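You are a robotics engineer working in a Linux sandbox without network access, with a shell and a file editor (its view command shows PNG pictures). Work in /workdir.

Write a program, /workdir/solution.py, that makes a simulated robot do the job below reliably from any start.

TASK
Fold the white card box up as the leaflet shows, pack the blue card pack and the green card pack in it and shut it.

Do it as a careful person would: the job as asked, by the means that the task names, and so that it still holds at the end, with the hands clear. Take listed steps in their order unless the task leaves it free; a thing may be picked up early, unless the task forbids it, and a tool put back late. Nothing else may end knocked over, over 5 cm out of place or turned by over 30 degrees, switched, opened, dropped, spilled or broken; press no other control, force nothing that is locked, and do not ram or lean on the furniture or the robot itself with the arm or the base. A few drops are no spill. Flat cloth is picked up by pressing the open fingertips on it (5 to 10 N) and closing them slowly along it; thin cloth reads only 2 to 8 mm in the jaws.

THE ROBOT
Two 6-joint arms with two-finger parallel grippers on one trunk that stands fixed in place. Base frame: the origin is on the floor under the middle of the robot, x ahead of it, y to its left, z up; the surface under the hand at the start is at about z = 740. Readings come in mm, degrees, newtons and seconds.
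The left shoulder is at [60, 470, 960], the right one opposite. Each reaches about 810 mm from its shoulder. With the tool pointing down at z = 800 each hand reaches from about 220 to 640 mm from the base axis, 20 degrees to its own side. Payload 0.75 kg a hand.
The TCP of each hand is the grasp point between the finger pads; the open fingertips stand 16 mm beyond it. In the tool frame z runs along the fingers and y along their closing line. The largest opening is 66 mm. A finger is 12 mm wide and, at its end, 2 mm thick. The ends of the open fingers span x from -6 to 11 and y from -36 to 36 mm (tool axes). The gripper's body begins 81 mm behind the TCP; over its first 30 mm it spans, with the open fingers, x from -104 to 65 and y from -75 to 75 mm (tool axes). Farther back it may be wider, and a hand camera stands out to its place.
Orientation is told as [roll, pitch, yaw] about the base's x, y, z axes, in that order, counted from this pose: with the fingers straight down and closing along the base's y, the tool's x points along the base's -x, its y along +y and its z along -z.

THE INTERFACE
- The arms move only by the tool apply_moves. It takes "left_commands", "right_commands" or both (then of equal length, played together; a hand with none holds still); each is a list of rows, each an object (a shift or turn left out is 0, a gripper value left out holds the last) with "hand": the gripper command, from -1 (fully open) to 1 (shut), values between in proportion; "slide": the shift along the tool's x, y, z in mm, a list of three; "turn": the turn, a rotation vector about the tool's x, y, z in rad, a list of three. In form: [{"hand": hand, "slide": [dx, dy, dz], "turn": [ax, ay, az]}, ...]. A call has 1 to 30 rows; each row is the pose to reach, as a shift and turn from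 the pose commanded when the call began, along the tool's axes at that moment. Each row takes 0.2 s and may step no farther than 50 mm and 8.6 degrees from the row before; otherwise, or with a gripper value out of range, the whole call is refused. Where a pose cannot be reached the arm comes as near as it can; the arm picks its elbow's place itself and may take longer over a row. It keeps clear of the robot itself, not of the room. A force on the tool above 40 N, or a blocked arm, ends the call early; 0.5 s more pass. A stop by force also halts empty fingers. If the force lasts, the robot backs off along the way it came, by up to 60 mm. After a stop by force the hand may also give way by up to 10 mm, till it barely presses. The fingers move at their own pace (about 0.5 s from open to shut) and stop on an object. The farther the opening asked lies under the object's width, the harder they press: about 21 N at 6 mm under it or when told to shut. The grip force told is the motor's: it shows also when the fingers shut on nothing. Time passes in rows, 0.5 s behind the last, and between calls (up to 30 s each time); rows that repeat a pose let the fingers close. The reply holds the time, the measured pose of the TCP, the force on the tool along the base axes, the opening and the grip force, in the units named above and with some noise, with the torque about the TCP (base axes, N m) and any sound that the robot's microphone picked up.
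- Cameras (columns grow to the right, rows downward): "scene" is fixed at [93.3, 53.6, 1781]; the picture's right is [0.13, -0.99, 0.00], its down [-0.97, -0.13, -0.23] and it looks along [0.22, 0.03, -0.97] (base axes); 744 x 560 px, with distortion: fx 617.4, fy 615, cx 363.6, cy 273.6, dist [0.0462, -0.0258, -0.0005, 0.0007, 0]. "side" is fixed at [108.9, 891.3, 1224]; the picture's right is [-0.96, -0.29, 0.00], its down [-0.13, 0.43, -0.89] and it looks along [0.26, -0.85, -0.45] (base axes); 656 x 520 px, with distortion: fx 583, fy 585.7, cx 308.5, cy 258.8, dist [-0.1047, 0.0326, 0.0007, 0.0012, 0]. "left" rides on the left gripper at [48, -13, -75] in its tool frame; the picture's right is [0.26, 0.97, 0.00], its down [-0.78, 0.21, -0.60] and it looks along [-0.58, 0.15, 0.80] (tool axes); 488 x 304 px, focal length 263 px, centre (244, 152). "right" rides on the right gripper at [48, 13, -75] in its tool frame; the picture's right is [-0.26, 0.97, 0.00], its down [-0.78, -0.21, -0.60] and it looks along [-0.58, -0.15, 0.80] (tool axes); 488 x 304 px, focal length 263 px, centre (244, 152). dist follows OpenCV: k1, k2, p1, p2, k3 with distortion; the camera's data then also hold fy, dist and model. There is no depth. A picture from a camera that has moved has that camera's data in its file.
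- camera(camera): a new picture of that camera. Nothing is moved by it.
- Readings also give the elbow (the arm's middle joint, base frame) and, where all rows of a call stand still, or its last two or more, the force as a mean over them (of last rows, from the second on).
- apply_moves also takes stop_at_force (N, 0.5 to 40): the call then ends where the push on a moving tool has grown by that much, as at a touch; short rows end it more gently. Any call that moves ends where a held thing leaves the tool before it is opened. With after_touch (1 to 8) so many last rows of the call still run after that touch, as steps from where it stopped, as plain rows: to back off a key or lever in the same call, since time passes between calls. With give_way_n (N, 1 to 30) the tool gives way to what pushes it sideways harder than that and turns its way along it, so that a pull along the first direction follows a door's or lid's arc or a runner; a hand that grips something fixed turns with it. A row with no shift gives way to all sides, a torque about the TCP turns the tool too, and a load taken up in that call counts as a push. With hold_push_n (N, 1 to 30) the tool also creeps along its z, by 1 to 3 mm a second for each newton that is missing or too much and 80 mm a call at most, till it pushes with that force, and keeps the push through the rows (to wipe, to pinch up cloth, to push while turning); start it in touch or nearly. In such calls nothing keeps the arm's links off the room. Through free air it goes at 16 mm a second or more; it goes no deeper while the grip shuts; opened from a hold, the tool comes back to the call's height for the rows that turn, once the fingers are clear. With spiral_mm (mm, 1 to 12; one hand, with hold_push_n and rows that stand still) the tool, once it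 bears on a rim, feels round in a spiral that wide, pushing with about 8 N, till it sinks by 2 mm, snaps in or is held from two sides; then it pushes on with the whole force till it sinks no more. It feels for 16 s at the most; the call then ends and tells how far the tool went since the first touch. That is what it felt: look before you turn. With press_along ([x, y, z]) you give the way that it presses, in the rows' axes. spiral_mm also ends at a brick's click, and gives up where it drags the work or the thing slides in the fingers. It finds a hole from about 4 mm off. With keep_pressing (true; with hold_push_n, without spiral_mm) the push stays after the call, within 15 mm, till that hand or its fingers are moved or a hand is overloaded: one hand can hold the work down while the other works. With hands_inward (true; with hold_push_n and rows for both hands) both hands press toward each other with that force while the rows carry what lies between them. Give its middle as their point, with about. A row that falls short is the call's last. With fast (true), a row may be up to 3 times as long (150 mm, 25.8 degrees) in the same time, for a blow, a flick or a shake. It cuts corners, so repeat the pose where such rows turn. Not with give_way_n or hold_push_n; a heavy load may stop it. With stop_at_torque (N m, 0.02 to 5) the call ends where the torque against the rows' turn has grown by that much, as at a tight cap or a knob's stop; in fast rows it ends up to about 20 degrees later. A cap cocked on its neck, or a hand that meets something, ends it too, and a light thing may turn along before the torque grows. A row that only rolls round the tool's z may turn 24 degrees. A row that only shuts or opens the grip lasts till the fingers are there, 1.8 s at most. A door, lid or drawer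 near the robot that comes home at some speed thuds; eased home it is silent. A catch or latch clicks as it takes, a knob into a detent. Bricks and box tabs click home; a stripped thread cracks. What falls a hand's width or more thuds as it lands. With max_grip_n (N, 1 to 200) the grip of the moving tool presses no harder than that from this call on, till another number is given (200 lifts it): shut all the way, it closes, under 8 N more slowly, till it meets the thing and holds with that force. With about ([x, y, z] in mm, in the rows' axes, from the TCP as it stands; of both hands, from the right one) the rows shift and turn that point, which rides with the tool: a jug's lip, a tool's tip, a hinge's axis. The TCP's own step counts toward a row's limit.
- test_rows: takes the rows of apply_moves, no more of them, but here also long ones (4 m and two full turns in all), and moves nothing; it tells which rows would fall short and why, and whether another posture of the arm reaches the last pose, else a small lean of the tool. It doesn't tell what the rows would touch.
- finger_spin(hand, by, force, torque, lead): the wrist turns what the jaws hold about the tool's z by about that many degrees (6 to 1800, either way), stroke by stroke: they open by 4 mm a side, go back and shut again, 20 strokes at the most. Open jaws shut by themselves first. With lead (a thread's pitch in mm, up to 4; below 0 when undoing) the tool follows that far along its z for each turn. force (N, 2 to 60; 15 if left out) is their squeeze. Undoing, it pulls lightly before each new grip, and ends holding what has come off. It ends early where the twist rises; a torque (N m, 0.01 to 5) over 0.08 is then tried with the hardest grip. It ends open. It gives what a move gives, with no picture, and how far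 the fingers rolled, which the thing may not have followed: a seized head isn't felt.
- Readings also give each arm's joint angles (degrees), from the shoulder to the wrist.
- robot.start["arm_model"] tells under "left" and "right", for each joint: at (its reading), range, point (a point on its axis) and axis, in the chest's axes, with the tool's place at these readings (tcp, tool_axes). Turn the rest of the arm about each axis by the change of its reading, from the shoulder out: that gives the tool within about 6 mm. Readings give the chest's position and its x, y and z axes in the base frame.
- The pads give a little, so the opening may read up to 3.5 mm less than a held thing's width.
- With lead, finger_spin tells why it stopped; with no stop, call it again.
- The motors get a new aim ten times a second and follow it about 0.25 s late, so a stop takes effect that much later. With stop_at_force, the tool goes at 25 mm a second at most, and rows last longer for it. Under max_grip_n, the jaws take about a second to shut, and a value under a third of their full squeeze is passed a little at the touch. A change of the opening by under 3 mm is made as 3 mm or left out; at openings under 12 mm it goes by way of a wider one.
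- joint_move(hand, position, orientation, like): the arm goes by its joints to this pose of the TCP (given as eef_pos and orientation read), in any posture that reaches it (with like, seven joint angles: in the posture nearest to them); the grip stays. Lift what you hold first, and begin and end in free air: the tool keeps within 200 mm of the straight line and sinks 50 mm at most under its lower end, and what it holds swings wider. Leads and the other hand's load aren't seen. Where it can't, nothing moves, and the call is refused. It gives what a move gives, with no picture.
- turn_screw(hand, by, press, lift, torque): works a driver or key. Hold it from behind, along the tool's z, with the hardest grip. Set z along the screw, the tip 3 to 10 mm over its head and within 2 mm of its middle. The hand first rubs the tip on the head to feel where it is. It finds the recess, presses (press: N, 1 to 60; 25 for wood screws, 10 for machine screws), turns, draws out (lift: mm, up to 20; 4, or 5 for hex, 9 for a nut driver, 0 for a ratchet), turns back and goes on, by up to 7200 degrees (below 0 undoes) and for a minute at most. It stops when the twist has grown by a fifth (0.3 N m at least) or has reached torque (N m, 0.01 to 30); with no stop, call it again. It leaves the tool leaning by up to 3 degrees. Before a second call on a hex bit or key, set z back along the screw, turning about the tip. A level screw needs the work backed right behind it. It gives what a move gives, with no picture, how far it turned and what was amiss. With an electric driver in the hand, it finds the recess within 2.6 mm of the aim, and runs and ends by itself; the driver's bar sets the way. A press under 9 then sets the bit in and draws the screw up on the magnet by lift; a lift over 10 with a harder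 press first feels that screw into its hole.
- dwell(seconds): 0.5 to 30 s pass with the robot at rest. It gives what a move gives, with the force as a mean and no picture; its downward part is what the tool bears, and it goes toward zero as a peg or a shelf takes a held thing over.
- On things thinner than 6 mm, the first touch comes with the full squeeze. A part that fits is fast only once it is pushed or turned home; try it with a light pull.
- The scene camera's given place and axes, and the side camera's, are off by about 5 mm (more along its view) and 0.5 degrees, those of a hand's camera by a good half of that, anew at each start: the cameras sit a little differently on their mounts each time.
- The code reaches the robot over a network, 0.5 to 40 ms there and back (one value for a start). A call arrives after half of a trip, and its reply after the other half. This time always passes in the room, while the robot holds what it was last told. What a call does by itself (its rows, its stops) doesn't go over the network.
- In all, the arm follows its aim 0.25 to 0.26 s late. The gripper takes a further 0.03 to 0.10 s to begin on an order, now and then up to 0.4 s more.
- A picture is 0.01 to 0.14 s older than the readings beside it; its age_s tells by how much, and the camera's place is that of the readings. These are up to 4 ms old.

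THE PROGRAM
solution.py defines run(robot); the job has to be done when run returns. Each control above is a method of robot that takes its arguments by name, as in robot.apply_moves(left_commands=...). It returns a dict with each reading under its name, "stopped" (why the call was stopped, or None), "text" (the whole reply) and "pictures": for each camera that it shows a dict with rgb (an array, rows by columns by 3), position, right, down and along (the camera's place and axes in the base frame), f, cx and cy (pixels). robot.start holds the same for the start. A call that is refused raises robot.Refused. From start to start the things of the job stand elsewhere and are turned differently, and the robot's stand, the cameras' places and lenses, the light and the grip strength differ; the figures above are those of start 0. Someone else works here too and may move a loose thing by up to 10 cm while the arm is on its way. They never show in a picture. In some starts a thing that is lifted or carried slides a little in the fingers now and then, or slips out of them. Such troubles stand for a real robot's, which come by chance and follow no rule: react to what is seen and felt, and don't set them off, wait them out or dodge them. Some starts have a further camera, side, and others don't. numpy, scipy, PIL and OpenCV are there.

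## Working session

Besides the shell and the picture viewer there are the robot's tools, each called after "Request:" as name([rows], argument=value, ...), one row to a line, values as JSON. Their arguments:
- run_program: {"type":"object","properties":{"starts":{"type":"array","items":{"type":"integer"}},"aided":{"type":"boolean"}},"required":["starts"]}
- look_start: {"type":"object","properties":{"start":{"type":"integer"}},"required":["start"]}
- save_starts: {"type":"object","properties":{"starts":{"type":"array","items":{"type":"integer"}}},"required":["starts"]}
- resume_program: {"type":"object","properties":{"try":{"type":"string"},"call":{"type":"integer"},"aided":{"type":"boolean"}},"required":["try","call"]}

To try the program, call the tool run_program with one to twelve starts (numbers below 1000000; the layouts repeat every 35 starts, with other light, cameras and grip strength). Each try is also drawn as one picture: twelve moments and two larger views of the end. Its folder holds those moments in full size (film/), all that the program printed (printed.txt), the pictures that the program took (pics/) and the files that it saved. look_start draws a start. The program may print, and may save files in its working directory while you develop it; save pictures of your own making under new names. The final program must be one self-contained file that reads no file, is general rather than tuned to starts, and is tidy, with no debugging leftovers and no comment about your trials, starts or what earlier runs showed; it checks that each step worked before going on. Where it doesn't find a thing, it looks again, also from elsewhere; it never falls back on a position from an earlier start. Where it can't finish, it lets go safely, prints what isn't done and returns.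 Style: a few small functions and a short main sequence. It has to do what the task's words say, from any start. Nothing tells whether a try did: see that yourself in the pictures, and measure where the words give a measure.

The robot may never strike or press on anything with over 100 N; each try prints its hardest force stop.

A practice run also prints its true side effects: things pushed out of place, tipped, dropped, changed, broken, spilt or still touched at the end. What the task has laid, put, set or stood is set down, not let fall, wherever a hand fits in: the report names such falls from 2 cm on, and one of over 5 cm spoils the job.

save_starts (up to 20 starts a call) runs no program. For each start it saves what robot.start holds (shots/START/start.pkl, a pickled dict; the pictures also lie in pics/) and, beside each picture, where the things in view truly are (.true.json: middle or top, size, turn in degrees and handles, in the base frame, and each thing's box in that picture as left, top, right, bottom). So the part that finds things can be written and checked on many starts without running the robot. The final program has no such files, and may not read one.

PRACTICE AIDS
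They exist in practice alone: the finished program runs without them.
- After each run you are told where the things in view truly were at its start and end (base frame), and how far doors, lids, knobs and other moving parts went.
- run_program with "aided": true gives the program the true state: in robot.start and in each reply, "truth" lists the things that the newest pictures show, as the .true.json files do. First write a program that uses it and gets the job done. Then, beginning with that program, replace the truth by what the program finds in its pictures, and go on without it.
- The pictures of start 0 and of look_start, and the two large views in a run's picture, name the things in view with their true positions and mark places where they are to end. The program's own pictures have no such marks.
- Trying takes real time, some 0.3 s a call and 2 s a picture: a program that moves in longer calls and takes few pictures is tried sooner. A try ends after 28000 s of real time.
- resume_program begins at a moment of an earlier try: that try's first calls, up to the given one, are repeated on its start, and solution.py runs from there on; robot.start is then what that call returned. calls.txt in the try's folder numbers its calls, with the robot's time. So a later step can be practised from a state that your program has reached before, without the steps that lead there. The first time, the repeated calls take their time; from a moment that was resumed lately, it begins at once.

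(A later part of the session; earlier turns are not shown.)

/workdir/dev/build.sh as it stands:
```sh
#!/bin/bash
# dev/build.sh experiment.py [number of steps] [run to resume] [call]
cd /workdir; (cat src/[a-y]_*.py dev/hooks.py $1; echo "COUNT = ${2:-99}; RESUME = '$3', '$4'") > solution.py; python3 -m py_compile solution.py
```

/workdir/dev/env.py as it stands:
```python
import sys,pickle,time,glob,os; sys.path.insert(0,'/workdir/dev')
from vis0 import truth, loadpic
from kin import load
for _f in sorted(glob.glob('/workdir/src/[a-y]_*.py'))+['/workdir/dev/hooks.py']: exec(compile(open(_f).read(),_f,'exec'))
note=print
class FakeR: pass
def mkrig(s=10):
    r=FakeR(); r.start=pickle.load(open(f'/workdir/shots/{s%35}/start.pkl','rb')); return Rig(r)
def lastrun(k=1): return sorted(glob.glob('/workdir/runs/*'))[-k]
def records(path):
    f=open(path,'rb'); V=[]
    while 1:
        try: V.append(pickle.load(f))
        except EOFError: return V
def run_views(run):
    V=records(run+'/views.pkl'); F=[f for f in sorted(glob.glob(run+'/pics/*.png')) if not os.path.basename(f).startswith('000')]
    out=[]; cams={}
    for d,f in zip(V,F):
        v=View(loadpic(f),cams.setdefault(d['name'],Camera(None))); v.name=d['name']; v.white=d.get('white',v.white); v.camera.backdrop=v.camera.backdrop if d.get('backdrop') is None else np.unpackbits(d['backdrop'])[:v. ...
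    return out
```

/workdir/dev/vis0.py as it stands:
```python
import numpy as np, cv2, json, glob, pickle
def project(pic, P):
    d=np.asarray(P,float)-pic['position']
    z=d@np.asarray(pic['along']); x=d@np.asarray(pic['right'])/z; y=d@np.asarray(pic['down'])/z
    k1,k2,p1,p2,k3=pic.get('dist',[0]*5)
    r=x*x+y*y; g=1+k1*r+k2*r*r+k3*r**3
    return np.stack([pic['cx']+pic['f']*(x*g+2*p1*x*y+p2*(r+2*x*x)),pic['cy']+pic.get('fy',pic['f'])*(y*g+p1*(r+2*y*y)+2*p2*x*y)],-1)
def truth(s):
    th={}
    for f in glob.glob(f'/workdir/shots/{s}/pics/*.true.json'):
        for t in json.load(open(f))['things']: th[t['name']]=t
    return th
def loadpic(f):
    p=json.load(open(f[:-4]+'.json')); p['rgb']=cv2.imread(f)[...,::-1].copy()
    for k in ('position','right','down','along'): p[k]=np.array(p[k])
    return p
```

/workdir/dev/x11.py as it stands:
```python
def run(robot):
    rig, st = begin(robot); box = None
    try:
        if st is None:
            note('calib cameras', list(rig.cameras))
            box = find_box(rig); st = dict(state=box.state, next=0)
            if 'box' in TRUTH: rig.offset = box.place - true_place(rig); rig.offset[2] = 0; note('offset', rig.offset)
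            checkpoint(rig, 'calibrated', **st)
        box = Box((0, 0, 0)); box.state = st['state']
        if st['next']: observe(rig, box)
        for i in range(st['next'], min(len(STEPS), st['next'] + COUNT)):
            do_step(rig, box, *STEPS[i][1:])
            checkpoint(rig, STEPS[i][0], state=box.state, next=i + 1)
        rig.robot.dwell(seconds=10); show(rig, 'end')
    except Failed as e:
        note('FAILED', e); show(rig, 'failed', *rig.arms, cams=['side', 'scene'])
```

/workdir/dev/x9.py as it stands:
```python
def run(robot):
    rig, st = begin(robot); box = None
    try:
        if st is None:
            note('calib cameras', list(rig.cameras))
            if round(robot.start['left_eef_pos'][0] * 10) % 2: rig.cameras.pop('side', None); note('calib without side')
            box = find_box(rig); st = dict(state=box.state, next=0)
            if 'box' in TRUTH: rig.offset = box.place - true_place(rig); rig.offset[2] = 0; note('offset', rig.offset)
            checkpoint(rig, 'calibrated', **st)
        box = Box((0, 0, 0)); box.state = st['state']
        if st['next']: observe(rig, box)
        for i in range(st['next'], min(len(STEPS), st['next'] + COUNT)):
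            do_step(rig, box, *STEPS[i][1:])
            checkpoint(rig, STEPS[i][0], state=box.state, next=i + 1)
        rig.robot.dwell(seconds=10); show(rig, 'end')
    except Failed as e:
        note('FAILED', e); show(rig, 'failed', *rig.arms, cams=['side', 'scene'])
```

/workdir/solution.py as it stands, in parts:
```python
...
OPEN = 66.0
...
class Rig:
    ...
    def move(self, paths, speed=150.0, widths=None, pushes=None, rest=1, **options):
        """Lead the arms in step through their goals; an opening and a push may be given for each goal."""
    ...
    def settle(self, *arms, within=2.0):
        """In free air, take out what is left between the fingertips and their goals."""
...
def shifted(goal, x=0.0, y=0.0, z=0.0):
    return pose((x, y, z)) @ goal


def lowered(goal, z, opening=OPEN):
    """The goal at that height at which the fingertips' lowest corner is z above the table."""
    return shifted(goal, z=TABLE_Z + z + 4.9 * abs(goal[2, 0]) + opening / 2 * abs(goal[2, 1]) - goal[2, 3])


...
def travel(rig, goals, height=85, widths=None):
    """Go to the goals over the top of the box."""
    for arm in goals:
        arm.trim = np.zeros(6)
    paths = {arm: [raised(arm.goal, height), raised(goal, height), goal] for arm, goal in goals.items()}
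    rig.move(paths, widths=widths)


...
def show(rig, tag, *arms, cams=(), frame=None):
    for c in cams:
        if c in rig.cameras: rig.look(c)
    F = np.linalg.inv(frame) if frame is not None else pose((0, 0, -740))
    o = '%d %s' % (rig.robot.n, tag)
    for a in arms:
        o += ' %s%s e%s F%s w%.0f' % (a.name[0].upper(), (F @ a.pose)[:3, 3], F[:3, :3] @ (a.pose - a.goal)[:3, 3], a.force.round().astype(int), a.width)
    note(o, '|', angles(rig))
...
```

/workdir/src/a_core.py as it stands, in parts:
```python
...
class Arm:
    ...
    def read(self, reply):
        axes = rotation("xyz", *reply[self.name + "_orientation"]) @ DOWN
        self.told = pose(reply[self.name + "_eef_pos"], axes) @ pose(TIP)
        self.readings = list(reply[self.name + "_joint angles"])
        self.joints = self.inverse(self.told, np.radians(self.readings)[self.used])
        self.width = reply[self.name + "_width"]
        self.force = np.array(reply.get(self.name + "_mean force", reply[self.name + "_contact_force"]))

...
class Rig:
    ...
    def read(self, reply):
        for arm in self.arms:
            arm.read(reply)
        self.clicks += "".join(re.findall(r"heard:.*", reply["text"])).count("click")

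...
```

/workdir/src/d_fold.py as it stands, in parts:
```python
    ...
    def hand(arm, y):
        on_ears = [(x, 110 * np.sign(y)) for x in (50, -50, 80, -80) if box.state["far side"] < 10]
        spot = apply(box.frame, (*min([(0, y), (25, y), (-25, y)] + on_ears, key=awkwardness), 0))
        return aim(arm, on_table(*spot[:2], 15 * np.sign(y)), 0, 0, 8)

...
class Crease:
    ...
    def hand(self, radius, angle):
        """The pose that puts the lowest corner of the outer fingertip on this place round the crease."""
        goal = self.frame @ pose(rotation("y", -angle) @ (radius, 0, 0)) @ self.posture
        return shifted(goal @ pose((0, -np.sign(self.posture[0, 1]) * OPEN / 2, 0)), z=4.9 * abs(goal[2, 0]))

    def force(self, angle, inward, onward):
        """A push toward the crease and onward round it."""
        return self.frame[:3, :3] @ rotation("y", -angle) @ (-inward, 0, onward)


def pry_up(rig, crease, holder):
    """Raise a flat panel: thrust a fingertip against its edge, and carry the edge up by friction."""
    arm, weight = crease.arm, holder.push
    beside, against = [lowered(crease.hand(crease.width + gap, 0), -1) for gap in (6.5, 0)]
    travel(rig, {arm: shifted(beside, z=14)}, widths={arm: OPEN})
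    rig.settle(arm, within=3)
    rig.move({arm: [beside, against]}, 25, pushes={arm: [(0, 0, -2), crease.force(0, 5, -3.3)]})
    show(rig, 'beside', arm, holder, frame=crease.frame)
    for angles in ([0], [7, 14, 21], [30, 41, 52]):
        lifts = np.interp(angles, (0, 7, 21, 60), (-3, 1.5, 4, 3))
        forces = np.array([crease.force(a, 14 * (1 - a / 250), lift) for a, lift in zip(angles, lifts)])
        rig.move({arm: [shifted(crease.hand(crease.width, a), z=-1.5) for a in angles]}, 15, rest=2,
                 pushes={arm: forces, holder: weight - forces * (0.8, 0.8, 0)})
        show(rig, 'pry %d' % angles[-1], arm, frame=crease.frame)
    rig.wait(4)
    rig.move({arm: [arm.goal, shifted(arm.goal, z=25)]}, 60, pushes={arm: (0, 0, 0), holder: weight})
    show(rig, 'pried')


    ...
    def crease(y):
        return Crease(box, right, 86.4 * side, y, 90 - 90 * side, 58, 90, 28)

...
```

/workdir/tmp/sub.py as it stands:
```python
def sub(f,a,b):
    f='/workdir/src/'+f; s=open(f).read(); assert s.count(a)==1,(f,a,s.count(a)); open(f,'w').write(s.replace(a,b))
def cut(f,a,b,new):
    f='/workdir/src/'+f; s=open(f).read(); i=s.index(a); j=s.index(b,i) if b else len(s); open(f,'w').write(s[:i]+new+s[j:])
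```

Request:
run_program(starts=[306,307], aided=true)

```text
start 306: the program ran to its end; ended at 1101 s after 433 calls; force stops 2, the hardest at 40 N; side effects: none; picture: runs/075_start306/film.png
truly, at the start (base frame, mm): white card box middle [298.0, -1.0, 741.0], turned 28.0 degrees; blue card pack middle [500.0, -257.0, 748.0], turned 64.0 degrees; white card box inside top [297.0, 1.0, 743.0], turned 28.0 degrees; green card pack middle [431.0, 521.0, 748.0], turned -130.0 degrees; white card box right back ear middle [353.0, 142.0, 741.0], turned to 0.0 degrees (shut 90.0, open 0.0); white card box right lid wing middle [293.0, 229.0, 741.0], turned to 0.0 degrees (shut 90.0, open 0.0); white card box front wall middle [346.0, -92.0, 741.0], turned to -0.0 degrees (shut 90.0, open 0.0); white card box wall top middle [361.0, -121.0, 741.0], turned to -0.0 degrees (shut 90.0, open 0.0); white card box inner wall middle [376.0, -149.0, 741.0], turned to -0.0 degrees (shut 90.0, open 0.0); white card box right side middle [400.0, 53.0, 741.0], turned to -0.0 degrees (shut 90.0, open 0.0); white card box left front ear middle [243.0, -143.0, 741.0], turned to -0.0 degrees (shut 90.0, open 0.0); white card box lid middle [203.0, 177.0, 741.0], turned to -0.0 degrees (shut 90.0, open 0.0); white card box back wall middle [249.0, 90.0, 741.0], turned to -0.0 degrees (shut 90.0, open 0.0); white card box right front ear middle [447.0, -35.0, 741.0], turned to -0.0 degrees (shut 90.0, open 0.0); white card box left side middle [195.0, -55.0, 741.0], turned to 0.0 degrees (shut 90.0, open 0.0); white card box lid flap middle [159.0, 259.0, 741.0], turned to 0.0 degrees (shut 90.0, open 0.0)
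truly, at the end (base frame, mm): white card box middle [360.0, -15.0, 741.0], turned 0.0 degrees; blue card pack middle [394.0, -7.0, 751.0], turned 90.0 degrees; white card box inside top [360.0, -13.0, 743.0], turned 0.0 degrees; green card pack middle [327.0, -9.0, 751.0], turned 90.0 degrees; corner carton middle [660.0, -455.0, 762.0], turned -94.0 degrees; wax tin middle [660.0, -350.0, 767.0], turned -79.0 degrees; chalk tub middle [740.0, 530.0, 777.0], turned -96.0 degrees; staple carton middle [660.0, -240.0, 762.0], turned -103.0 degrees; white card box wall top middle [360.0, -86.0, 799.0], turned to 94.3 degrees (shut 90.0, open 0.0); white card box front wall middle [360.0, -89.0, 771.0], turned to 89.5 degrees (shut 90.0, open 0.0); paste tub middle [760.0, -450.0, 777.0], turned -82.0 degrees; white card box inner wall middle [360.0, -82.0, 770.0], turned to 85.0 degrees (shut 90.0, open 0.0); white card box lid flap middle [360.0, -78.0, 775.0], turned to 87.9 degrees (shut 90.0, open 0.0); white card box left front ear middle [303.0, -86.0, 771.0], turned to 89.6 degrees (shut 90.0, open 0.0); eyelet carton middle [760.0, -340.0, 762.0], turned -88.0 degrees
truly, parts that move: white card box right back ear turns from 90 (shut) to 0 (open) degrees: 0 at the start, -6.3 to 172 on the way, 92 at the end; white card box right lid wing turns from 90 (shut) to 0 (open) degrees: 0 at the start, 0 to 150.4 on the way, 89.5 at the end; white card box front wall turns from 90 (shut) to 0 (open) degrees: -0 at the start, -0 to 90.7 on the way, 89.5 at the end; white card box wall top turns from 90 (shut) to 0 (open) degrees: -0 at the start, -0.1 to 95.2 on the way, 94.3 at the end; white card box inner wall turns from 90 (shut) to 0 (open) degrees: -0 at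 the start, -0.1 to 110.9 on the way, 85 at the end; white card box right side turns from 90 (shut) to 0 (open) degrees: -0 at the start, -0 to 137.8 on the way, 89.7 at the end; white card box left front ear turns from 90 (shut) to 0 (open) degrees: -0 at the start, -9.2 to 172 on the way, 89.6 at the end; white card box lid turns from 90 (shut) to 0 (open) degrees: -0 at the start, -2.2 to 91.5 on the way, 91.5 at the end

start 307: the program ran to its end; ended at 1081 s after 424 calls; force stops 0; side effects: none; picture: runs/075_start307/film.png
truly, at the start (base frame, mm): white card box middle [386.0, 5.0, 741.0], turned 27.0 degrees; blue card pack middle [431.0, -319.0, 748.0], turned 172.0 degrees; white card box inside top [386.0, 7.0, 743.0], turned 27.0 degrees; green card pack middle [298.0, 470.0, 748.0], turned 76.0 degrees; white card box right lid wing middle [385.0, 235.0, 741.0], turned to 0.0 degrees (shut 90.0, open 0.0); white card box right back ear middle [443.0, 147.0, 741.0], turned to 0.0 degrees (shut 90.0, open 0.0); white card box lid middle [294.0, 184.0, 741.0], turned to -0.0 degrees (shut 90.0, open 0.0); white card box back wall middle [339.0, 97.0, 741.0], turned to -0.0 degrees (shut 90.0, open 0.0); white card box right side middle [489.0, 58.0, 741.0], turned to -0.0 degrees (shut 90.0, open 0.0); white card box lid flap middle [251.0, 267.0, 741.0], turned to 0.0 degrees (shut 90.0, open 0.0); white card box left side middle [284.0, -48.0, 741.0], turned to -0.0 degrees (shut 90.0, open 0.0); white card box left lid wing middle [200.0, 139.0, 741.0], turned to 0.0 degrees (shut 90.0, open 0.0); white card box left front ear middle [330.0, -137.0, 741.0], turned to -0.0 degrees (shut 90.0, open 0.0); white card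 box left back ear middle [238.0, 41.0, 741.0], turned to 0.0 degrees (shut 90.0, open 0.0); white card box right front ear middle [535.0, -31.0, 741.0], turned to -0.0 degrees (shut 90.0, open 0.0); white card box front wall middle [434.0, -87.0, 741.0], turned to -0.0 degrees (shut 90.0, open 0.0)
truly, at the end (base frame, mm): white card box middle [354.0, -24.0, 741.0], turned 1.0 degrees; blue card pack middle [393.0, -22.0, 751.0], turned -92.0 degrees; white card box inside top [354.0, -22.0, 743.0], turned 1.0 degrees; green card pack middle [322.0, -16.0, 751.0], turned 91.0 degrees; white card box wall top middle [354.0, -95.0, 799.0], turned to 93.7 degrees (shut 90.0, open 0.0); white card box front wall middle [354.0, -98.0, 771.0], turned to 89.5 degrees (shut 90.0, open 0.0); corner carton middle [760.0, -455.0, 762.0], turned -94.0 degrees; white card box inner wall middle [354.0, -91.0, 770.0], turned to 85.5 degrees (shut 90.0, open 0.0); white card box lid flap middle [354.0, -86.0, 775.0], turned to 87.6 degrees (shut 90.0, open 0.0); white card box left front ear middle [297.0, -95.0, 771.0], turned to 89.6 degrees (shut 90.0, open 0.0); wax tin middle [760.0, -350.0, 767.0], turned -79.0 degrees
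truly, parts that move: white card box right lid wing turns from 90 (shut) to 0 (open) degrees: 0 at the start, 0 to 153.3 on the way, 91.4 at the end; white card box right back ear turns from 90 (shut) to 0 (open) degrees: 0 at the start, -3.5 to 172 on the way, 92.5 at the end; white card box lid turns from 90 (shut) to 0 (open) degrees: -0 at the start, -0.1 to 91.7 on the way, 91.7 at the end; white card box back wall turns from 90 (shut) to 0 (open) degrees: -0 at the start, -1.1 to 90.5 on the way, 88.3 at the end; white card box right side turns from 90 (shut) to 0 (open) degrees: -0 at the start, -0 to 136.4 on the way, 89.6 at the end; white card box lid flap turns from 90 (shut) to 0 (open) degrees: 0 at the start, 0 to 117.3 on the way, 87.6 at the end; white card box left side turns from 90 (shut) to 0 (open) degrees: -0 at the start, -0 to 136.4 on the way, 89.6 at the end; white card box left lid wing turns from 90 (shut) to 0 (open) degrees: 0 at the start, 0 to 149 on the way, 88.6 at the end
```

```bash
cd /workdir && grep -h -E 'pack in box|close' runs/075_*/log.txt | cut -c1-200; grep -n -B3 -A3 -i '!! call.*force' runs/075_start306/log.txt | cut -c1-250 | head -40; cat > tmp/f1.py <<'E'
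exec(open('/workdir/dev/env.py').read())
import glob,re,collections
S=collections.defaultdict(list)
for pat in sys.argv[1:]:
  for r in sorted(glob.glob('runs/'+pat)):
    log=open(r+'/log.txt').read().split('\n')
    cps=[(int(m[2]),m[1]) for l in log if (m:=re.match(r'CHECKPOINT (.*) call (\d+)',l))]
    tags={int(m[1]):m[2].strip() for l in log if (m:=re.match(r'(\d+) ([a-z]+( \d+)?)',l)) and not m[2].startswith(('observe','pack'))}
    best={}
    for d in records(r+'/trace.pkl'):
        step=next((s for n,s in cps if n>=d['n']),'?')
        for a in ('left','right'):
            k=(step,tags.get(d['n'],'-'),a); f=np.linalg.norm(d[a]['force'])
            if f>best.get(k,(0,))[0]: best[k]=(f,r[-3:],d['n'],d[a]['force'].round(),np.round(d[a]['push']))
    for k,v in best.items(): S[k].append(v)
for k,v in sorted(S.items(),key=lambda kv:-max(x[0] for x in kv[1]))[:26]:
    v.sort(key=lambda x:-x[0]); print(k,len(v),'mean %.0f'%np.mean([x[0] for x in v]),[(round(x[0]),x[1]) for x in v[:3]],*v[0][2:])
E
python3 tmp/f1.py '072_*' '073_*' '075_*'
```

```text
372 pack blue close [ 504. -339.   63.] err[2.7 1.4 0. ]
pack in box at 29 17 [390.    7.   91.5] [390.   6.  93.]
388 pack green close [427. 522.  51.] err[-3.3 -0.6  1. ]
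pack in box at -32 7 [326. -17.  90.] [326.  -4.  90.]
359 pack blue close [ 488.  -331.   172.5] err[-0.1  1.1 -0.5]
pack in box at 27 28 [386.    7.   10.5] [385.   7. 177.]
379 pack green close [573.  520.   76.5] err[-0.1 -1.9  0.5]
pack in box at -31 18 [328. -24.  33.] [308.  25.   0.]
26-   fit 1.05
27-87 observe [354.8  -9.7  24.8] err[ 0.5  0.7 -0.2] 
28-91 beside R[36.   0.5  4.3] e[10.8  0.5  0.3] F[-16 -22  28] w66 L[-114.5  -31.9    2.8] e[ 1.9 -1.9 -1. ] F[-2  3 20] w40 | box[356 -13 741] 25 t0 SF=81
29:   !! call 92 ['stopped in row 3 (right hand): the force on the tool passed its limit at 40 N (the readings are from after the stop); the commanded pose is now the measured one']
30-   fit 1.05
31-99 observe [356.4 -11.6  25.2] err[0.1 0.7 0.2] 
32-RETRY stopped in row 3 (right hand): the force on the tool passed its limit at 40 N (the readings are from after the stop); the commanded pose is now the measured one ['near side']
33-103 beside R[36.   2.4  4.1] e[10.7  2.4  0.2] F[-17 -23  27] w66 L[-114.6  -30.8    2.9] e[ 1.8 -0.8 -0.9] F[ 0  0 20] w40 | box[358 -15 741] 25 t0 SF=81
34:   !! call 104 ['stopped in row 3 (right hand): the force on the tool passed its limit at 40 N (the readings are from after the stop); the commanded pose is now the measured one']
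35-   fit 1.05
36-111 observe [357.5 -13.1  25.2] err[1.1 0.3 0.2] 
37-RETRY stopped in row 3 (right hand): the force on the tool passed its limit at 40 N (the readings are from after the stop); the commanded pose is now the measured one ['near side']
('fold the near wing in', 'beside', 'left') 26 mean 18 [(40, '306'), (32, '175'), (32, '164')] 323 [-17.  24.  27.] [ 5. -1. -3.]
('raise the near side', 'beside', 'right') 26 mean 21 [(39, '306'), (36, '178'), (36, '183')] 91 [-16. -22.  28.] [ 5.  2. -3.]
('square the back ears', '-', 'right') 26 mean 29 [(36, '162'), (36, '161'), (34, '157')] 205 [-2. -1. 36.] [  0.   0. -28.]
('square the back ears', 'ear', 'right') 26 mean 29 [(35, '157'), (35, '162'), (35, '161')] 232 [-1.  0. 35.] [  0.   0. -28.]
('roll the front in and lock it', 'press 28', 'left') 5 mean 30 [(34, '156'), (31, '154'), (28, '175')] 202 [-2.  4. 33.] [  0.   0. -28.]
('fold the far wing in', 'pry 0', 'right') 26 mean 27 [(33, '161'), (31, '159'), (29, '180')] 258 [-17.  -9.  27.] [ 11.  -0. -18.]
('roll the front in and lock it', '-', 'left') 26 mean 21 [(33, '156'), (31, '154'), (29, '181')] 201 [-2.  4. 33.] [  0.   0. -28.]
('raise the far side', 'pry 0', 'left') 26 mean 26 [(33, '151'), (31, '182'), (30, '161')] 55 [-16.  10.  27.] [ 11.  -0. -18.]
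('fold the near wing in', '-', 'right') 26 mean 26 [(31, '161'), (29, '179'), (28, '160')] 285 [-4. -8. 30.] [  0.   0. -18.]
('roll the front in and lock it', '-', 'right') 26 mean 26 [(31, '306'), (31, '162'), (29, '156')] 227 [ 3.  1. 31.] [  0.   0. -27.]
('raise the far side', 'pry 52', 'left') 26 mean 24 [(30, '182'), (30, '306'), (29, '175')] 61 [-11.   9.  27.] [  7.   0. -18.]
('fold the near wing in', 'pry 52', 'right') 26 mean 25 [(30, '151'), (29, '176'), (28, '161')] 275 [ 5. -8. 28.] [ -7.   1. -18.]
('fold the far wing in', 'pried', 'right') 26 mean 24 [(30, '161'), (28, '160'), (27, '156')] 262 [-3. -6. 29.] [  0.   0. -18.]
('fold the far wing in', 'pry 21', 'right') 26 mean 26 [(30, '161'), (29, '156'), (29, '164')] 259 [-14.  -7.  25.] [ 11.  -0. -18.]
('raise the far side', '-', 'left') 26 mean 26 [(29, '151'), (28, '307'), (28, '177')] 65 [-4.  6. 28.] [  3.  -0. -18.]
('raise the far side', 'pry 21', 'left') 26 mean 25 [(29, '162'), (29, '182'), (28, '151')] 60 [-13.   4.  26.] [ 11.  -0. -18.]
('fold the far wing in', 'pry 52', 'right') 26 mean 25 [(29, '307'), (29, '164'), (29, '156')] 284 [-11.  -7.  26.] [  7.   0. -18.]
('raise the near side', '-', 'right') 26 mean 23 [(29, '161'), (26, '307'), (25, '179')] 72 [-2. -3. 29.] [  0.   0. -14.]
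('fold the far wing in', '-', 'right') 26 mean 26 [(29, '160'), (29, '184'), (29, '183')] 266 [-5. -4. 29.] [  2.  -0. -18.]
('fold the near wing in', 'pry 21', 'right') 26 mean 25 [(29, '307'), (29, '163'), (29, '176')] 314 [11. -4. 27.] [-11.   1. -18.]
('raise the near side', 'pry 0', 'left') 26 mean 24 [(29, '155'), (28, '159'), (27, '183')] 89 [ 7. 11. 26.] [-10.  -5. -18.]
('raise the far side', '-', 'right') 26 mean 22 [(29, '307'), (28, '161'), (25, '182')] 62 [-5. -6. 28.] [  0.   0. -14.]
('fold the near wing in', 'pry 0', 'right') 26 mean 25 [(28, '163'), (28, '161'), (28, '162')] 284 [10. -4. 26.] [-11.   1. -18.]
('raise the near side', '-', 'left') 26 mean 24 [(28, '181'), (26, '157'), (26, '175')] 72 [ 2. 11. 26.] [ -4.  -5. -18.]
('fold the back ears in', '-', 'right') 26 mean 24 [(28, '151'), (27, '177'), (26, '161')] 109 [-5. -5. 27.] [  0.   0. -18.]
('raise the far side', 'beside', 'left') 26 mean 25 [(28, '177'), (27, '306'), (26, '175')] 55 [-4.  7. 27.] [  0.   0. -18.]
```

```bash
cd /workdir && cat > tmp/f2.py <<'E'
import glob,re,sys,numpy as np
names=['far side','near side','far wing','near wing']
out={n:[] for n in names}
for pat in sys.argv[2:]:
  for r in sorted(glob.glob('runs/'+pat)):
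    cur=[]
    for l in open(r+'/log.txt'):
        if m:=re.match(r'\d+ (beside|pry 0|pry 21) [LR]\[(.*?)\] e\[(.*?)\] F\[(.*?)\]',l):
            p,e,F=[np.array(g.split(),float) for g in m.groups()[1:]]
            if m[1]=='beside': cur.append(r[-3:])
            cur[-1]+=' | x%4.1f z%4.1f F%-13s'%(e[0],p[2],F.astype(int)) if m[1]!='pry 21' else ' | x%4.1f'%e[0]
        if l.startswith('RETRY') and cur: cur[-1]+=' RETRY'
        if l.startswith('CHECKPOINT'):
            for n in names:
                if n in l: out[n]+=cur
            cur=[]
for n in names:
    if sys.argv[1] in n or sys.argv[1]=='all': print(n); print('\n'.join(out[n]))
E
python3 tmp/f2.py near '072_*' '073_*' '075_*'; python3 tmp/f2.py far '073_*'
```

```text
near side
151 | x 7.7 z 5.0 F[-14 -15  19] | x-2.7 z 6.6 F[-15  -8   2] | x-0.7
152 | x-1.1 z 5.0 F[ -9 -10  16] | x-1.7 z 5.1 F[-18 -13   9] | x 0.7
153 | x 0.4 z 5.5 F[-6 -5  8]    | x-1.4 z 5.6 F[-16  -7   5] | x-0.3
154 | x-0.6 z 5.5 F[-7 -8 10]    | x-1.4 z 4.9 F[-16  -6   3] | x-0.2
155 | x 1.2 z 5.1 F[-7 -5  4]    | x-1.2 z 5.3 F[-16  -9   3] | x-0.0
156 | x 8.9 z 4.6 F[-14 -21  24] | x-1.1 z 5.6 F[-16  -7   1] | x 0.5
157 | x 2.0 z 5.3 F[-9 -7 12]    | x-2.0 z 5.5 F[-16  -9   4] | x-0.5
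158 | x-0.4 z 5.2 F[-7 -7 10]    | x-1.2 z 5.0 F[-16  -9   6] | x-0.1
159 | x 1.0 z 5.3 F[-8 -8 12]    | x-1.5 z 5.5 F[-15  -9   5] | x-0.2
160 | x 6.5 z 4.9 F[-15 -16  22] | x-2.4 z 5.6 F[-15  -6   4] | x-0.8
161 | x 1.9 z 6.2 F[-6 -5  8]    | x-0.8 z 5.8 F[-14  -5   2] | x 1.2
162 | x 1.2 z 5.3 F[-8 -8 10]    | x-1.0 z 5.2 F[-19 -12   7] | x 1.3
163 | x-1.1 z 5.0 F[-8 -6  8]    | x-1.4 z 4.7 F[-15  -6   2] | x-0.2
164 | x 3.7 z 4.7 F[-9 -8 10]    | x-1.1 z 5.4 F[-15  -9   7] | x 0.6
175 | x 4.0 z 4.2 F[-7 -6  3]    | x-1.0 z 4.6 F[-15  -7   3] | x 0.1
176 | x 0.2 z 5.3 F[-7 -6 10]    | x-1.5 z 5.0 F[-15  -6   4] | x-0.1
177 | x 5.1 z 4.2 F[-13 -15  18] | x-1.4 z 4.7 F[-17 -10   6] | x 0.3
178 | x 7.6 z 4.4 F[-14 -21  26] | x-1.9 z 5.6 F[-17 -12   6] | x-0.5
179 | x 2.1 z 5.0 F[-7 -7  9]    | x-1.5 z 5.0 F[-14  -5   5] | x-0.4
180 | x 7.9 z 4.7 F[-14 -16  19] | x-2.6 z 5.8 F[-16  -9   3] | x-0.7
181 | x-0.1 z 5.2 F[-8 -5 10]    | x-0.5 z 5.5 F[-16  -8   4] | x 0.9
182 | x 6.1 z 5.2 F[-12 -12  18] | x-2.0 z 5.5 F[-15  -8   2] | x-0.5
183 | x 8.2 z 4.5 F[-15 -20  26] | x-1.8 z 5.1 F[-16  -8   4] | x 0.2
184 | x 8.7 z 4.7 F[-15 -20  24] | x-1.2 z 5.8 F[-16  -9   4] | x 0.6
306 | x10.8 z 4.3 F[-16 -22  28] RETRY
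306 | x10.7 z 4.1 F[-17 -23  27] RETRY
306 | x 9.7 z 4.6 F[-17 -20  24] | x-1.3 z 5.7 F[-18 -11   6] | x 0.2
307 | x 0.8 z 5.2 F[-8 -7 12]    | x-1.4 z 5.5 F[-15  -8   5] | x 0.2
near wing
151 | x 6.6 z 5.5 F[-12  13  18] | x-5.3 z 5.8 F[-17   6   5] | x-3.5
152 | x-1.0 z 5.4 F[-6  3  9]    | x-2.2 z 6.1 F[-16   7   3] | x-1.9
153 | x 1.9 z 5.4 F[-9  7 11]    | x-0.3 z 5.4 F[-18   2   2] | x 1.3
154 | x 1.3 z 4.6 F[-6  3  8]    | x 0.7 z 4.9 F[-19   7   3] | x 2.5
155 | x-2.3 z 5.3 F[-6  6  8]    | x-2.6 z 5.4 F[-15   5   1] | x-1.5
156 | x 3.2 z 5.3 F[-9  7 12]    | x-0.8 z 5.2 F[-18   3   3] | x 0.3
157 | x 1.3 z 5.4 F[-9  5 13]    | x-1.1 z 5.5 F[-16   5   6] | x-0.4
158 | x 0.7 z 5.1 F[-9  7 12]    | x 0.3 z 4.8 F[-18   2   4] | x 1.0
159 | x 3.1 z 5.2 F[-10   9  13] | x-1.8 z 5.3 F[-16   4   4] | x-0.8
160 | x-1.1 z 5.3 F[-8  3  6]    | x-1.8 z 5.3 F[-17   8   7] | x-0.6
161 | x 1.3 z 3.6 F[-11   9  10] | x 1.2 z 3.7 F[-19   5   3] | x 2.9
162 | x 1.8 z 5.1 F[-6  3  6]    | x-2.0 z 5.4 F[-17   5   1] | x-1.3
163 | x-2.4 z 5.1 F[-6  2  4]    | x-2.9 z 5.0 F[-17   4   5] | x-1.2
164 | x 7.3 z 4.9 F[-14  17  23] | x-3.0 z 5.7 F[-19   9   6] | x-1.6
175 | x 7.6 z 5.4 F[-15  18  22] | x-1.9 z 5.5 F[-18   4   4] | x-0.1
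176 | x 1.2 z 5.0 F[-9  6 10]    | x-0.3 z 5.4 F[-16   2   2] | x 0.8
177 | x 3.8 z 5.3 F[-11  12  15] | x-2.5 z 5.3 F[-16   6   2] | x-1.3
178 | x 5.0 z 5.7 F[-10   9  12] | x-2.9 z 6.6 F[-18   5   3] | x-1.3
179 | x-0.1 z 5.2 F[-7  4  8]    | x-3.1 z 5.3 F[-15   1   1] | x-1.8
180 | x 0.5 z 5.8 F[-9  9 11]    | x-0.2 z 6.1 F[-18  10  10] | x 2.0
181 | x 0.3 z 5.6 F[-7  5  9]    | x-0.6 z 5.5 F[-20   5   4] | x 1.3
182 | x-0.5 z 5.0 F[-6  4  7]    | x-3.6 z 5.5 F[-16   4   1] | x-1.7
183 | x 3.5 z 4.4 F[-9  9 12]    | x-0.4 z 5.4 F[-18   7   4] | x 0.6
184 | x 4.0 z 5.8 F[-13  13  15] | x-2.6 z 5.8 F[-16   4   3] | x-1.7
306 | x 6.6 z 4.8 F[-17  24  27] | x-0.5 z 4.8 F[-18   8   6] | x 1.3
307 | x 0.5 z 4.7 F[-9  7 12]    | x-0.8 z 4.6 F[-18   4   7] | x 1.1
far side
163 | x 0.3 z 4.2 F[9 3 1]       | x-0.2 z 4.8 F[19  2 -2]    | x-0.8
164 | x-0.3 z 4.9 F[6 2 1]       | x-1.0 z 4.9 F[18  3 -1]    | x-0.6
175 | x-0.6 z 4.0 F[7 1 0]       | x-1.2 z 3.9 F[18  1 -1]    | x-1.1
176 | x 0.1 z 3.9 F[10  3  0]    | x-2.2 z 4.3 F[18  1 -1]    | x-1.9
177 | x-1.2 z 4.2 F[ 8  1 -1]    | x-1.6 z 4.2 F[20  3 -2]    | x-1.3
178 | x 0.9 z 5.0 F[10  4 -1]    | x 0.0 z 4.9 F[21  2 -2]    | x 0.3
179 | x 0.1 z 5.3 F[ 6 -1  3]    | x-1.4 z 5.6 F[19  2 -2]    | x-1.5
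180 | x 0.4 z 5.5 F[7 0 1]       | x-0.6 z 5.4 F[20  2 -1]    | x-0.2
181 | x-0.0 z 5.3 F[7 2 1]       | x-1.0 z 5.6 F[19  1 -1]    | x-2.2
182 | x 1.4 z 5.5 F[7 1 3]       | x-1.5 z 5.8 F[13 -1  1]    | x-0.2
183 | x 0.5 z 4.6 F[11  4 -2]    | x-0.1 z 4.9 F[20  2 -2]    | x-0.2
184 | x-0.2 z 5.4 F[7 1 1]       | x-1.1 z 5.5 F[21  4 -2]    | x-0.5
far wing
163 | x 4.1 z 4.9 F[10 -3 -1]    | x 2.6 z 5.4 F[22 -2 -2]    | x 3.0
164 | x 1.7 z 4.3 F[10 -4 -2]    | x 0.6 z 4.6 F[19 -1 -2]    | x 0.8
175 | x 1.5 z 6.3 F[ 8 -2  2]    | x 0.7 z 6.2 F[19 -1 -1]    | x 1.5
176 | x 0.6 z 4.9 F[10 -4  0]    | x-0.9 z 4.8 F[18 -1  0]    | x-0.8
177 | x 2.7 z 4.3 F[10 -4 -1]    | x 1.8 z 4.5 F[19 -3 -2]    | x 1.5
178 | x 1.8 z 5.5 F[ 8 -2  2]    | x 0.9 z 5.3 F[20 -2 -1]    | x 0.9
179 | x 2.4 z 5.4 F[11 -5 -1]    | x 1.6 z 5.4 F[20 -1 -2]    | x 1.5
180 | x 1.8 z 4.8 F[11 -5 -1]    | x 0.6 z 4.8 F[21 -2 -2]    | x 0.1
181 | x 3.0 z 4.6 F[10 -4 -2]    | x 1.6 z 4.9 F[20 -2 -2]    | x 2.1
182 | x 2.6 z 4.9 F[11 -3 -1]    | x 1.4 z 5.0 F[19 -2  0]    | x 1.3
183 | x 1.0 z 4.7 F[ 8 -2  2]    | x-0.1 z 4.4 F[17 -2 -1]    | x-0.2
184 | x 2.8 z 4.8 F[12 -5 -2]    | x 2.0 z 5.0 F[20 -1 -1]    | x 1.3
```

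```bash
cd /workdir && cp -r src old/v8 && python3 - <<'E'
exec(open('tmp/sub.py').read())
sub('d_fold.py','''def pry_up(rig, crease, holder):
    """Raise a flat panel: thrust a fingertip against its edge, and carry the edge up by friction."""
    arm, weight = crease.arm, holder.push
    beside, against = [lowered(crease.hand(crease.width + gap, 0), -1) for gap in (6.5, 0)]
    travel(rig, {arm: shifted(beside, z=14)}, widths={arm: OPEN})
    rig.settle(arm, within=3)
    rig.move({arm: [beside, against]}, 25, pushes={arm: [(0, 0, -2), crease.force(0, 5, -3.3)]})
    show(rig, 'beside', arm, holder, frame=crease.frame)
''','''def meet_edge(rig, crease):
    """Slide a fingertip over the table up to the panel's edge, more lightly if it digs in."""
    arm, weight = crease.arm, 3.3
    beside, nearer, against = [lowered(crease.hand(crease.width + gap, 0), -1) for gap in (6.5, 3, 0)]
    travel(rig, {arm: shifted(beside, z=14)}, widths={arm: OPEN})
    rig.settle(arm, within=3)
    rig.move({arm: [beside, nearer]}, 25, pushes={arm: [(0, 0, -2), crease.force(0, 2.7, -2.7)]})
    for _ in range(2):
        show(rig, 'nearer', arm, frame=crease.frame)
        weight -= np.clip((arm.force[2] - 13) / 2, 0, 2.5)
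        rig.move({arm: against}, 15, pushes={arm: crease.force(0, 5, -weight)})


def pry_up(rig, crease, holder):
    """Raise a flat panel: thrust a fingertip against its edge, and carry the edge up by friction."""
    arm, weight = crease.arm, holder.push
    meet_edge(rig, crease)
    show(rig, 'beside', arm, holder, frame=crease.frame)
''')
E
grep CHECK runs/075_start306/log.txt | cut -c1-60 | head -12; dev/build.sh dev/x11.py 1 075_start306 $(grep 'CHECKPOINT raise the far side' runs/075_start306/log.txt | sed 's/.*call \([0-9]*\).*/\1/'); tail -1 solution.py
```

```text
CHECKPOINT calibrated call 35 t 69.8
CHECKPOINT raise the far side call 75 t 174.6
CHECKPOINT raise the near side call 133 t 318.6
CHECKPOINT fold the back ears in call 165 t 405.2
CHECKPOINT fold the front ears in call 185 t 462.9
CHECKPOINT raise the front call 206 t 515.4
CHECKPOINT roll the front in and lock it call 232 t 597.4
CHECKPOINT square the back ears call 252 t 650.9
CHECKPOINT raise the back call 267 t 687.7
CHECKPOINT lay the lid open call 278 t 724.6
CHECKPOINT fold the far wing in call 309 t 805.0
CHECKPOINT fold the near wing in call 342 t 883.5
COUNT = 1; RESUME = '075_start306', '75'
```

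Request:
resume_program(try="075_start306", call=75, aided=true)

```text
start 306: the program ran to its end; ended at 284 s after 42 calls; force stops 0; side effects: none; picture: runs/076_start306/film.png
truly, at the start (base frame, mm): white card box middle [298.0, -1.0, 741.0], turned 28.0 degrees; blue card pack middle [500.0, -257.0, 748.0], turned 64.0 degrees; white card box inside top [297.0, 1.0, 743.0], turned 28.0 degrees; green card pack middle [431.0, 521.0, 748.0], turned -130.0 degrees; white card box right back ear middle [353.0, 142.0, 741.0], turned to 0.0 degrees (shut 90.0, open 0.0); white card box right lid wing middle [293.0, 229.0, 741.0], turned to 0.0 degrees (shut 90.0, open 0.0); white card box front wall middle [346.0, -92.0, 741.0], turned to -0.0 degrees (shut 90.0, open 0.0); white card box wall top middle [361.0, -121.0, 741.0], turned to -0.0 degrees (shut 90.0, open 0.0); white card box inner wall middle [376.0, -149.0, 741.0], turned to -0.0 degrees (shut 90.0, open 0.0); white card box right side middle [400.0, 53.0, 741.0], turned to -0.0 degrees (shut 90.0, open 0.0); white card box left front ear middle [243.0, -143.0, 741.0], turned to -0.0 degrees (shut 90.0, open 0.0); white card box lid middle [203.0, 177.0, 741.0], turned to -0.0 degrees (shut 90.0, open 0.0); white card box back wall middle [249.0, 90.0, 741.0], turned to -0.0 degrees (shut 90.0, open 0.0); white card box right front ear middle [447.0, -35.0, 741.0], turned to -0.0 degrees (shut 90.0, open 0.0); white card box left side middle [195.0, -55.0, 741.0], turned to 0.0 degrees (shut 90.0, open 0.0); white card box lid flap middle [159.0, 259.0, 741.0], turned to 0.0 degrees (shut 90.0, open 0.0)
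truly, at the end (base frame, mm): white card box middle [359.0, -13.0, 742.0], turned 27.0 degrees; blue card pack middle [502.0, -342.0, 748.0], turned 63.0 degrees; white card box inside top [358.0, -11.0, 743.0], turned 27.0 degrees; green card pack middle [431.0, 521.0, 748.0], turned -130.0 degrees; corner carton middle [660.0, -455.0, 762.0], turned -94.0 degrees; wax tin middle [660.0, -350.0, 767.0], turned -79.0 degrees; white card box right lid wing middle [360.0, 217.0, 742.0], turned to 0.1 degrees (shut 90.0, open 0.0); white card box lid flap middle [227.0, 251.0, 741.0], turned to 0.0 degrees (shut 90.0, open 0.0); white card box inner wall middle [434.0, -162.0, 742.0], turned to 0.0 degrees (shut 90.0, open 0.0); white card box left front ear middle [322.0, -143.0, 770.0], turned to -0.7 degrees (shut 90.0, open 0.0); chalk tub middle [740.0, 530.0, 777.0], turned -96.0 degrees; white card box wall top middle [419.0, -134.0, 742.0], turned to -0.0 degrees (shut 90.0, open 0.0); staple carton middle [660.0, -240.0, 762.0], turned -103.0 degrees; paste tub middle [760.0, -450.0, 777.0], turned -82.0 degrees; white card box front wall middle [405.0, -105.0, 742.0], turned to 0.0 degrees (shut 90.0, open 0.0); white card box lid middle [269.0, 168.0, 741.0], turned to -0.0 degrees (shut 90.0, open 0.0)
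truly, parts that move: white card box right back ear turns from 90 (shut) to 0 (open) degrees: 0 at the start, -6.3 to 0 on the way, -0.9 at the end; white card box right lid wing turns from 90 (shut) to 0 (open) degrees: 0 at the start, 0 to 0.1 on the way, 0.1 at the end; white card box front wall turns from 90 (shut) to 0 (open) degrees: -0 at the start, -0 to -0 on the way, 0 at the end; white card box wall top turns from 90 (shut) to 0 (open) degrees: -0 at the start, -0.1 to 0.1 on the way, -0 at the end; white card box inner wall turns from 90 (shut) to 0 (open) degrees: -0 at the start, -0.1 to 0.2 on the way, 0 at the end; white card box right side turns from 90 (shut) to 0 (open) degrees: -0 at the start, -0 to 137.8 on the way, 81.3 at the end; white card box left front ear turns from 90 (shut) to 0 (open) degrees: -0 at the start, -7.8 to -0 on the way, -0.7 at the end; white card box lid turns from 90 (shut) to 0 (open) degrees: -0 at the start, -0 to 0.1 on the way, -0 at the end
```

```bash
cd /workdir && grep -hE 'nearer|beside|pry|RETRY|FAILED|end|!!' runs/076_*/log.txt | cut -c1-150; dev/build.sh dev/x11.py 1 075_start306 309
```

```text
96 nearer R[35.3  1.   4.6] e[7.1 1.  0.6] F[-12 -15  18] w66 | box[356 -11 741] 25 t0 SF=81
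97 nearer R[24.7  0.5  5.1] e[-0.5  0.5  1.2] F[-6 -6  5] w66 | box[356 -11 741] 25 t0 SF=81
98 beside R[24.6  0.6  5.1] e[-0.6  0.6  1.2] F[-6 -4  4] w66 L[-113.5  -30.6    2.9] e[ 2.9 -0.6 -0.9] F[-1  2 22] w40 | box[356 -11 741] 25 t0 SF=81
99 pry 0 R[24.2  0.7  5.1] e[-1.   0.7  0.3] F[-16  -9   3] w66 | box[356 -11 741] 25 t0 SF=81
100 pry 21 R[21.2  1.5 23.3] e[-0.2  1.5 -2.3] F[-13  -7  -3] w66 | box[356 -11 741] 25 t0 SF=81 SN=18
101 pry 52 R[ 3.   1.8 50.6] e[-0.   1.8  0.1] F[-10  -4   5] w66 | box[356 -11 741] 25 t0 SF=81 SN=51
117 end | box[359 -13 742] 27 t0 
```

Request:
resume_program(try="075_start306", call=309, aided=true)

```text
start 306: the program ran to its end; ended at 897 s after 38 calls; force stops 2, the hardest at 40 N; side effects: none; picture: runs/077_start306/film.png
truly, at the start (base frame, mm): white card box middle [298.0, -1.0, 741.0], turned 28.0 degrees; blue card pack middle [500.0, -257.0, 748.0], turned 64.0 degrees; white card box inside top [297.0, 1.0, 743.0], turned 28.0 degrees; green card pack middle [431.0, 521.0, 748.0], turned -130.0 degrees; white card box right back ear middle [353.0, 142.0, 741.0], turned to 0.0 degrees (shut 90.0, open 0.0); white card box right lid wing middle [293.0, 229.0, 741.0], turned to 0.0 degrees (shut 90.0, open 0.0); white card box front wall middle [346.0, -92.0, 741.0], turned to -0.0 degrees (shut 90.0, open 0.0); white card box wall top middle [361.0, -121.0, 741.0], turned to -0.0 degrees (shut 90.0, open 0.0); white card box inner wall middle [376.0, -149.0, 741.0], turned to -0.0 degrees (shut 90.0, open 0.0); white card box right side middle [400.0, 53.0, 741.0], turned to -0.0 degrees (shut 90.0, open 0.0); white card box left front ear middle [243.0, -143.0, 741.0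], turned to -0.0 degrees (shut 90.0, open 0.0); white card box lid middle [203.0, 177.0, 741.0], turned to -0.0 degrees (shut 90.0, open 0.0); white card box back wall middle [249.0, 90.0, 741.0], turned to -0.0 degrees (shut 90.0, open 0.0); white card box right front ear middle [447.0, -35.0, 741.0], turned to -0.0 degrees (shut 90.0, open 0.0); white card box left side middle [195.0, -55.0, 741.0], turned to 0.0 degrees (shut 90.0, open 0.0); white card box lid flap middle [159.0, 259.0, 741.0], turned to 0.0 degrees (shut 90.0, open 0.0)
truly, at the end (base frame, mm): white card box middle [358.0, -192.0, 741.0], turned -7.0 degrees; blue card pack middle [502.0, -342.0, 748.0], turned 63.0 degrees; white card box inside top [358.0, -191.0, 743.0], turned -7.0 degrees; green card pack middle [431.0, 521.0, 748.0], turned -130.0 degrees; white card box wall top middle [349.0, -263.0, 799.0], turned to 94.4 degrees (shut 90.0, open 0.0); white card box front wall middle [349.0, -266.0, 771.0], turned to 89.5 degrees (shut 90.0, open 0.0); white card box inner wall middle [350.0, -259.0, 770.0], turned to 84.9 degrees (shut 90.0, open 0.0); white card box right side middle [444.0, -203.0, 771.0], turned to 90.0 degrees (shut 90.0, open 0.0); corner carton middle [660.0, -455.0, 762.0], turned -94.0 degrees; white card box left side middle [272.0, -182.0, 771.0], turned to 89.7 degrees (shut 90.0, open 0.0); wax tin middle [660.0, -350.0, 767.0], turned -79.0 degrees; white card box right back ear middle [424.0, -130.0, 771.0], turned to 91.9 degrees (shut 90.0, open 0.0); chalk tub middle [740.0, 530.0, 777.0], turned -96.0 degrees; white card box left back ear middle [310.0, -117.0, 771.0], turned to 93.9 degrees (shut 90.0, open 0.0); staple carton middle [660.0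, -240.0, 762.0], turned -103.0 degrees; paste tub middle [760.0, -450.0, 777.0], turned -82.0 degrees
truly, parts that move: white card box right back ear turns from 90 (shut) to 0 (open) degrees: 0 at the start, -0.9 to 172 on the way, 91.9 at the end; white card box right lid wing turns from 90 (shut) to 0 (open) degrees: 0 at the start, 0 to 150.4 on the way, 89.6 at the end; white card box front wall turns from 90 (shut) to 0 (open) degrees: -0 at the start, -0 to 90.7 on the way, 89.5 at the end; white card box wall top turns from 90 (shut) to 0 (open) degrees: -0 at the start, -0.1 to 95.2 on the way, 94.4 at the end; white card box inner wall turns from 90 (shut) to 0 (open) degrees: -0 at the start, -0.1 to 110.9 on the way, 84.9 at the end; white card box right side turns from 90 (shut) to 0 (open) degrees: -0 at the start, -0 to 91.2 on the way, 90 at the end; white card box left front ear turns from 90 (shut) to 0 (open) degrees: -0 at the start, -9.2 to 172 on the way, 89.6 at the end; white card box lid turns from 90 (shut) to 0 (open) degrees: -0 at the start, -2.2 to 12.8 on the way, -0.3 at the end
```

```bash
cd /workdir && grep -hE 'nearer|beside|pry|RETRY|FAILED|end|!!' runs/077_*/log.txt | cut -c1-200
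```

```text
325 nearer L[24.9  0.7  4.9] e[5.6 0.7 0.8] F[-11  13  18] w66 | box[ 359 -193  747] -7 t4 SF=90 SN=90 eFB=92 eNB=94 F=90 rim=94 in=85 B=4 wF=90 flap=1
326 nearer L[16.4  0.2  5.2] e[0.2 0.2 1.1] F[-10   6   6] w66 | box[ 359 -193  747] -7 t4 SF=90 SN=90 eFB=92 eNB=94 F=90 rim=94 in=85 B=4 wF=90 flap=1
327 beside L[16.4  0.7  5.4] e[0.2 0.7 1.3] F[-8  8  6] w66 R[-115.    32.     2.9] e[ 2.   2.  -0.6] F[-1 -3 23] w30 | box[ 359 -193  747] -7 t4 SF=90 SN=90 eFB=92 eNB=94 F=90 rim=94 in=85 B=4 wF=90 
328 pry 0 L[16.1  0.4  5.3] e[-0.2  0.4  0.3] F[-17   6   1] w66 | box[ 359 -193  747] -7 t4 SF=90 SN=90 eFB=92 eNB=94 F=90 rim=94 in=85 B=4 wF=90 flap=1
329 pry 21 L[14.5 -0.7 17. ] e[ 1.5 -0.7 -5.5] F[-15   1  -3] w66 | box[ 358 -192  747] -7 t4 SF=90 SN=90 eFB=92 eNB=94 F=90 rim=94 in=85 B=4 wF=90 wN=15 flap=1
330 pry 52 L[-13.1  -8.   42.1] e[-10.5  -8.   -1.5] F[-6 -1  0] w66 | box[ 358 -192  747] -7 t4 SF=90 SN=90 eFB=92 eNB=94 F=90 rim=94 in=85 B=4 wF=90 wN=66 flap=1
347 end | box[ 358 -192  741] -7 t0 SF=90 SN=90 eFB=92 eNB=94 F=90 rim=94 in=85
```

```bash
cd /workdir && dev/build.sh dev/x9.py; tail -1 solution.py
```

```text
COUNT = 99; RESUME = '', ''
```

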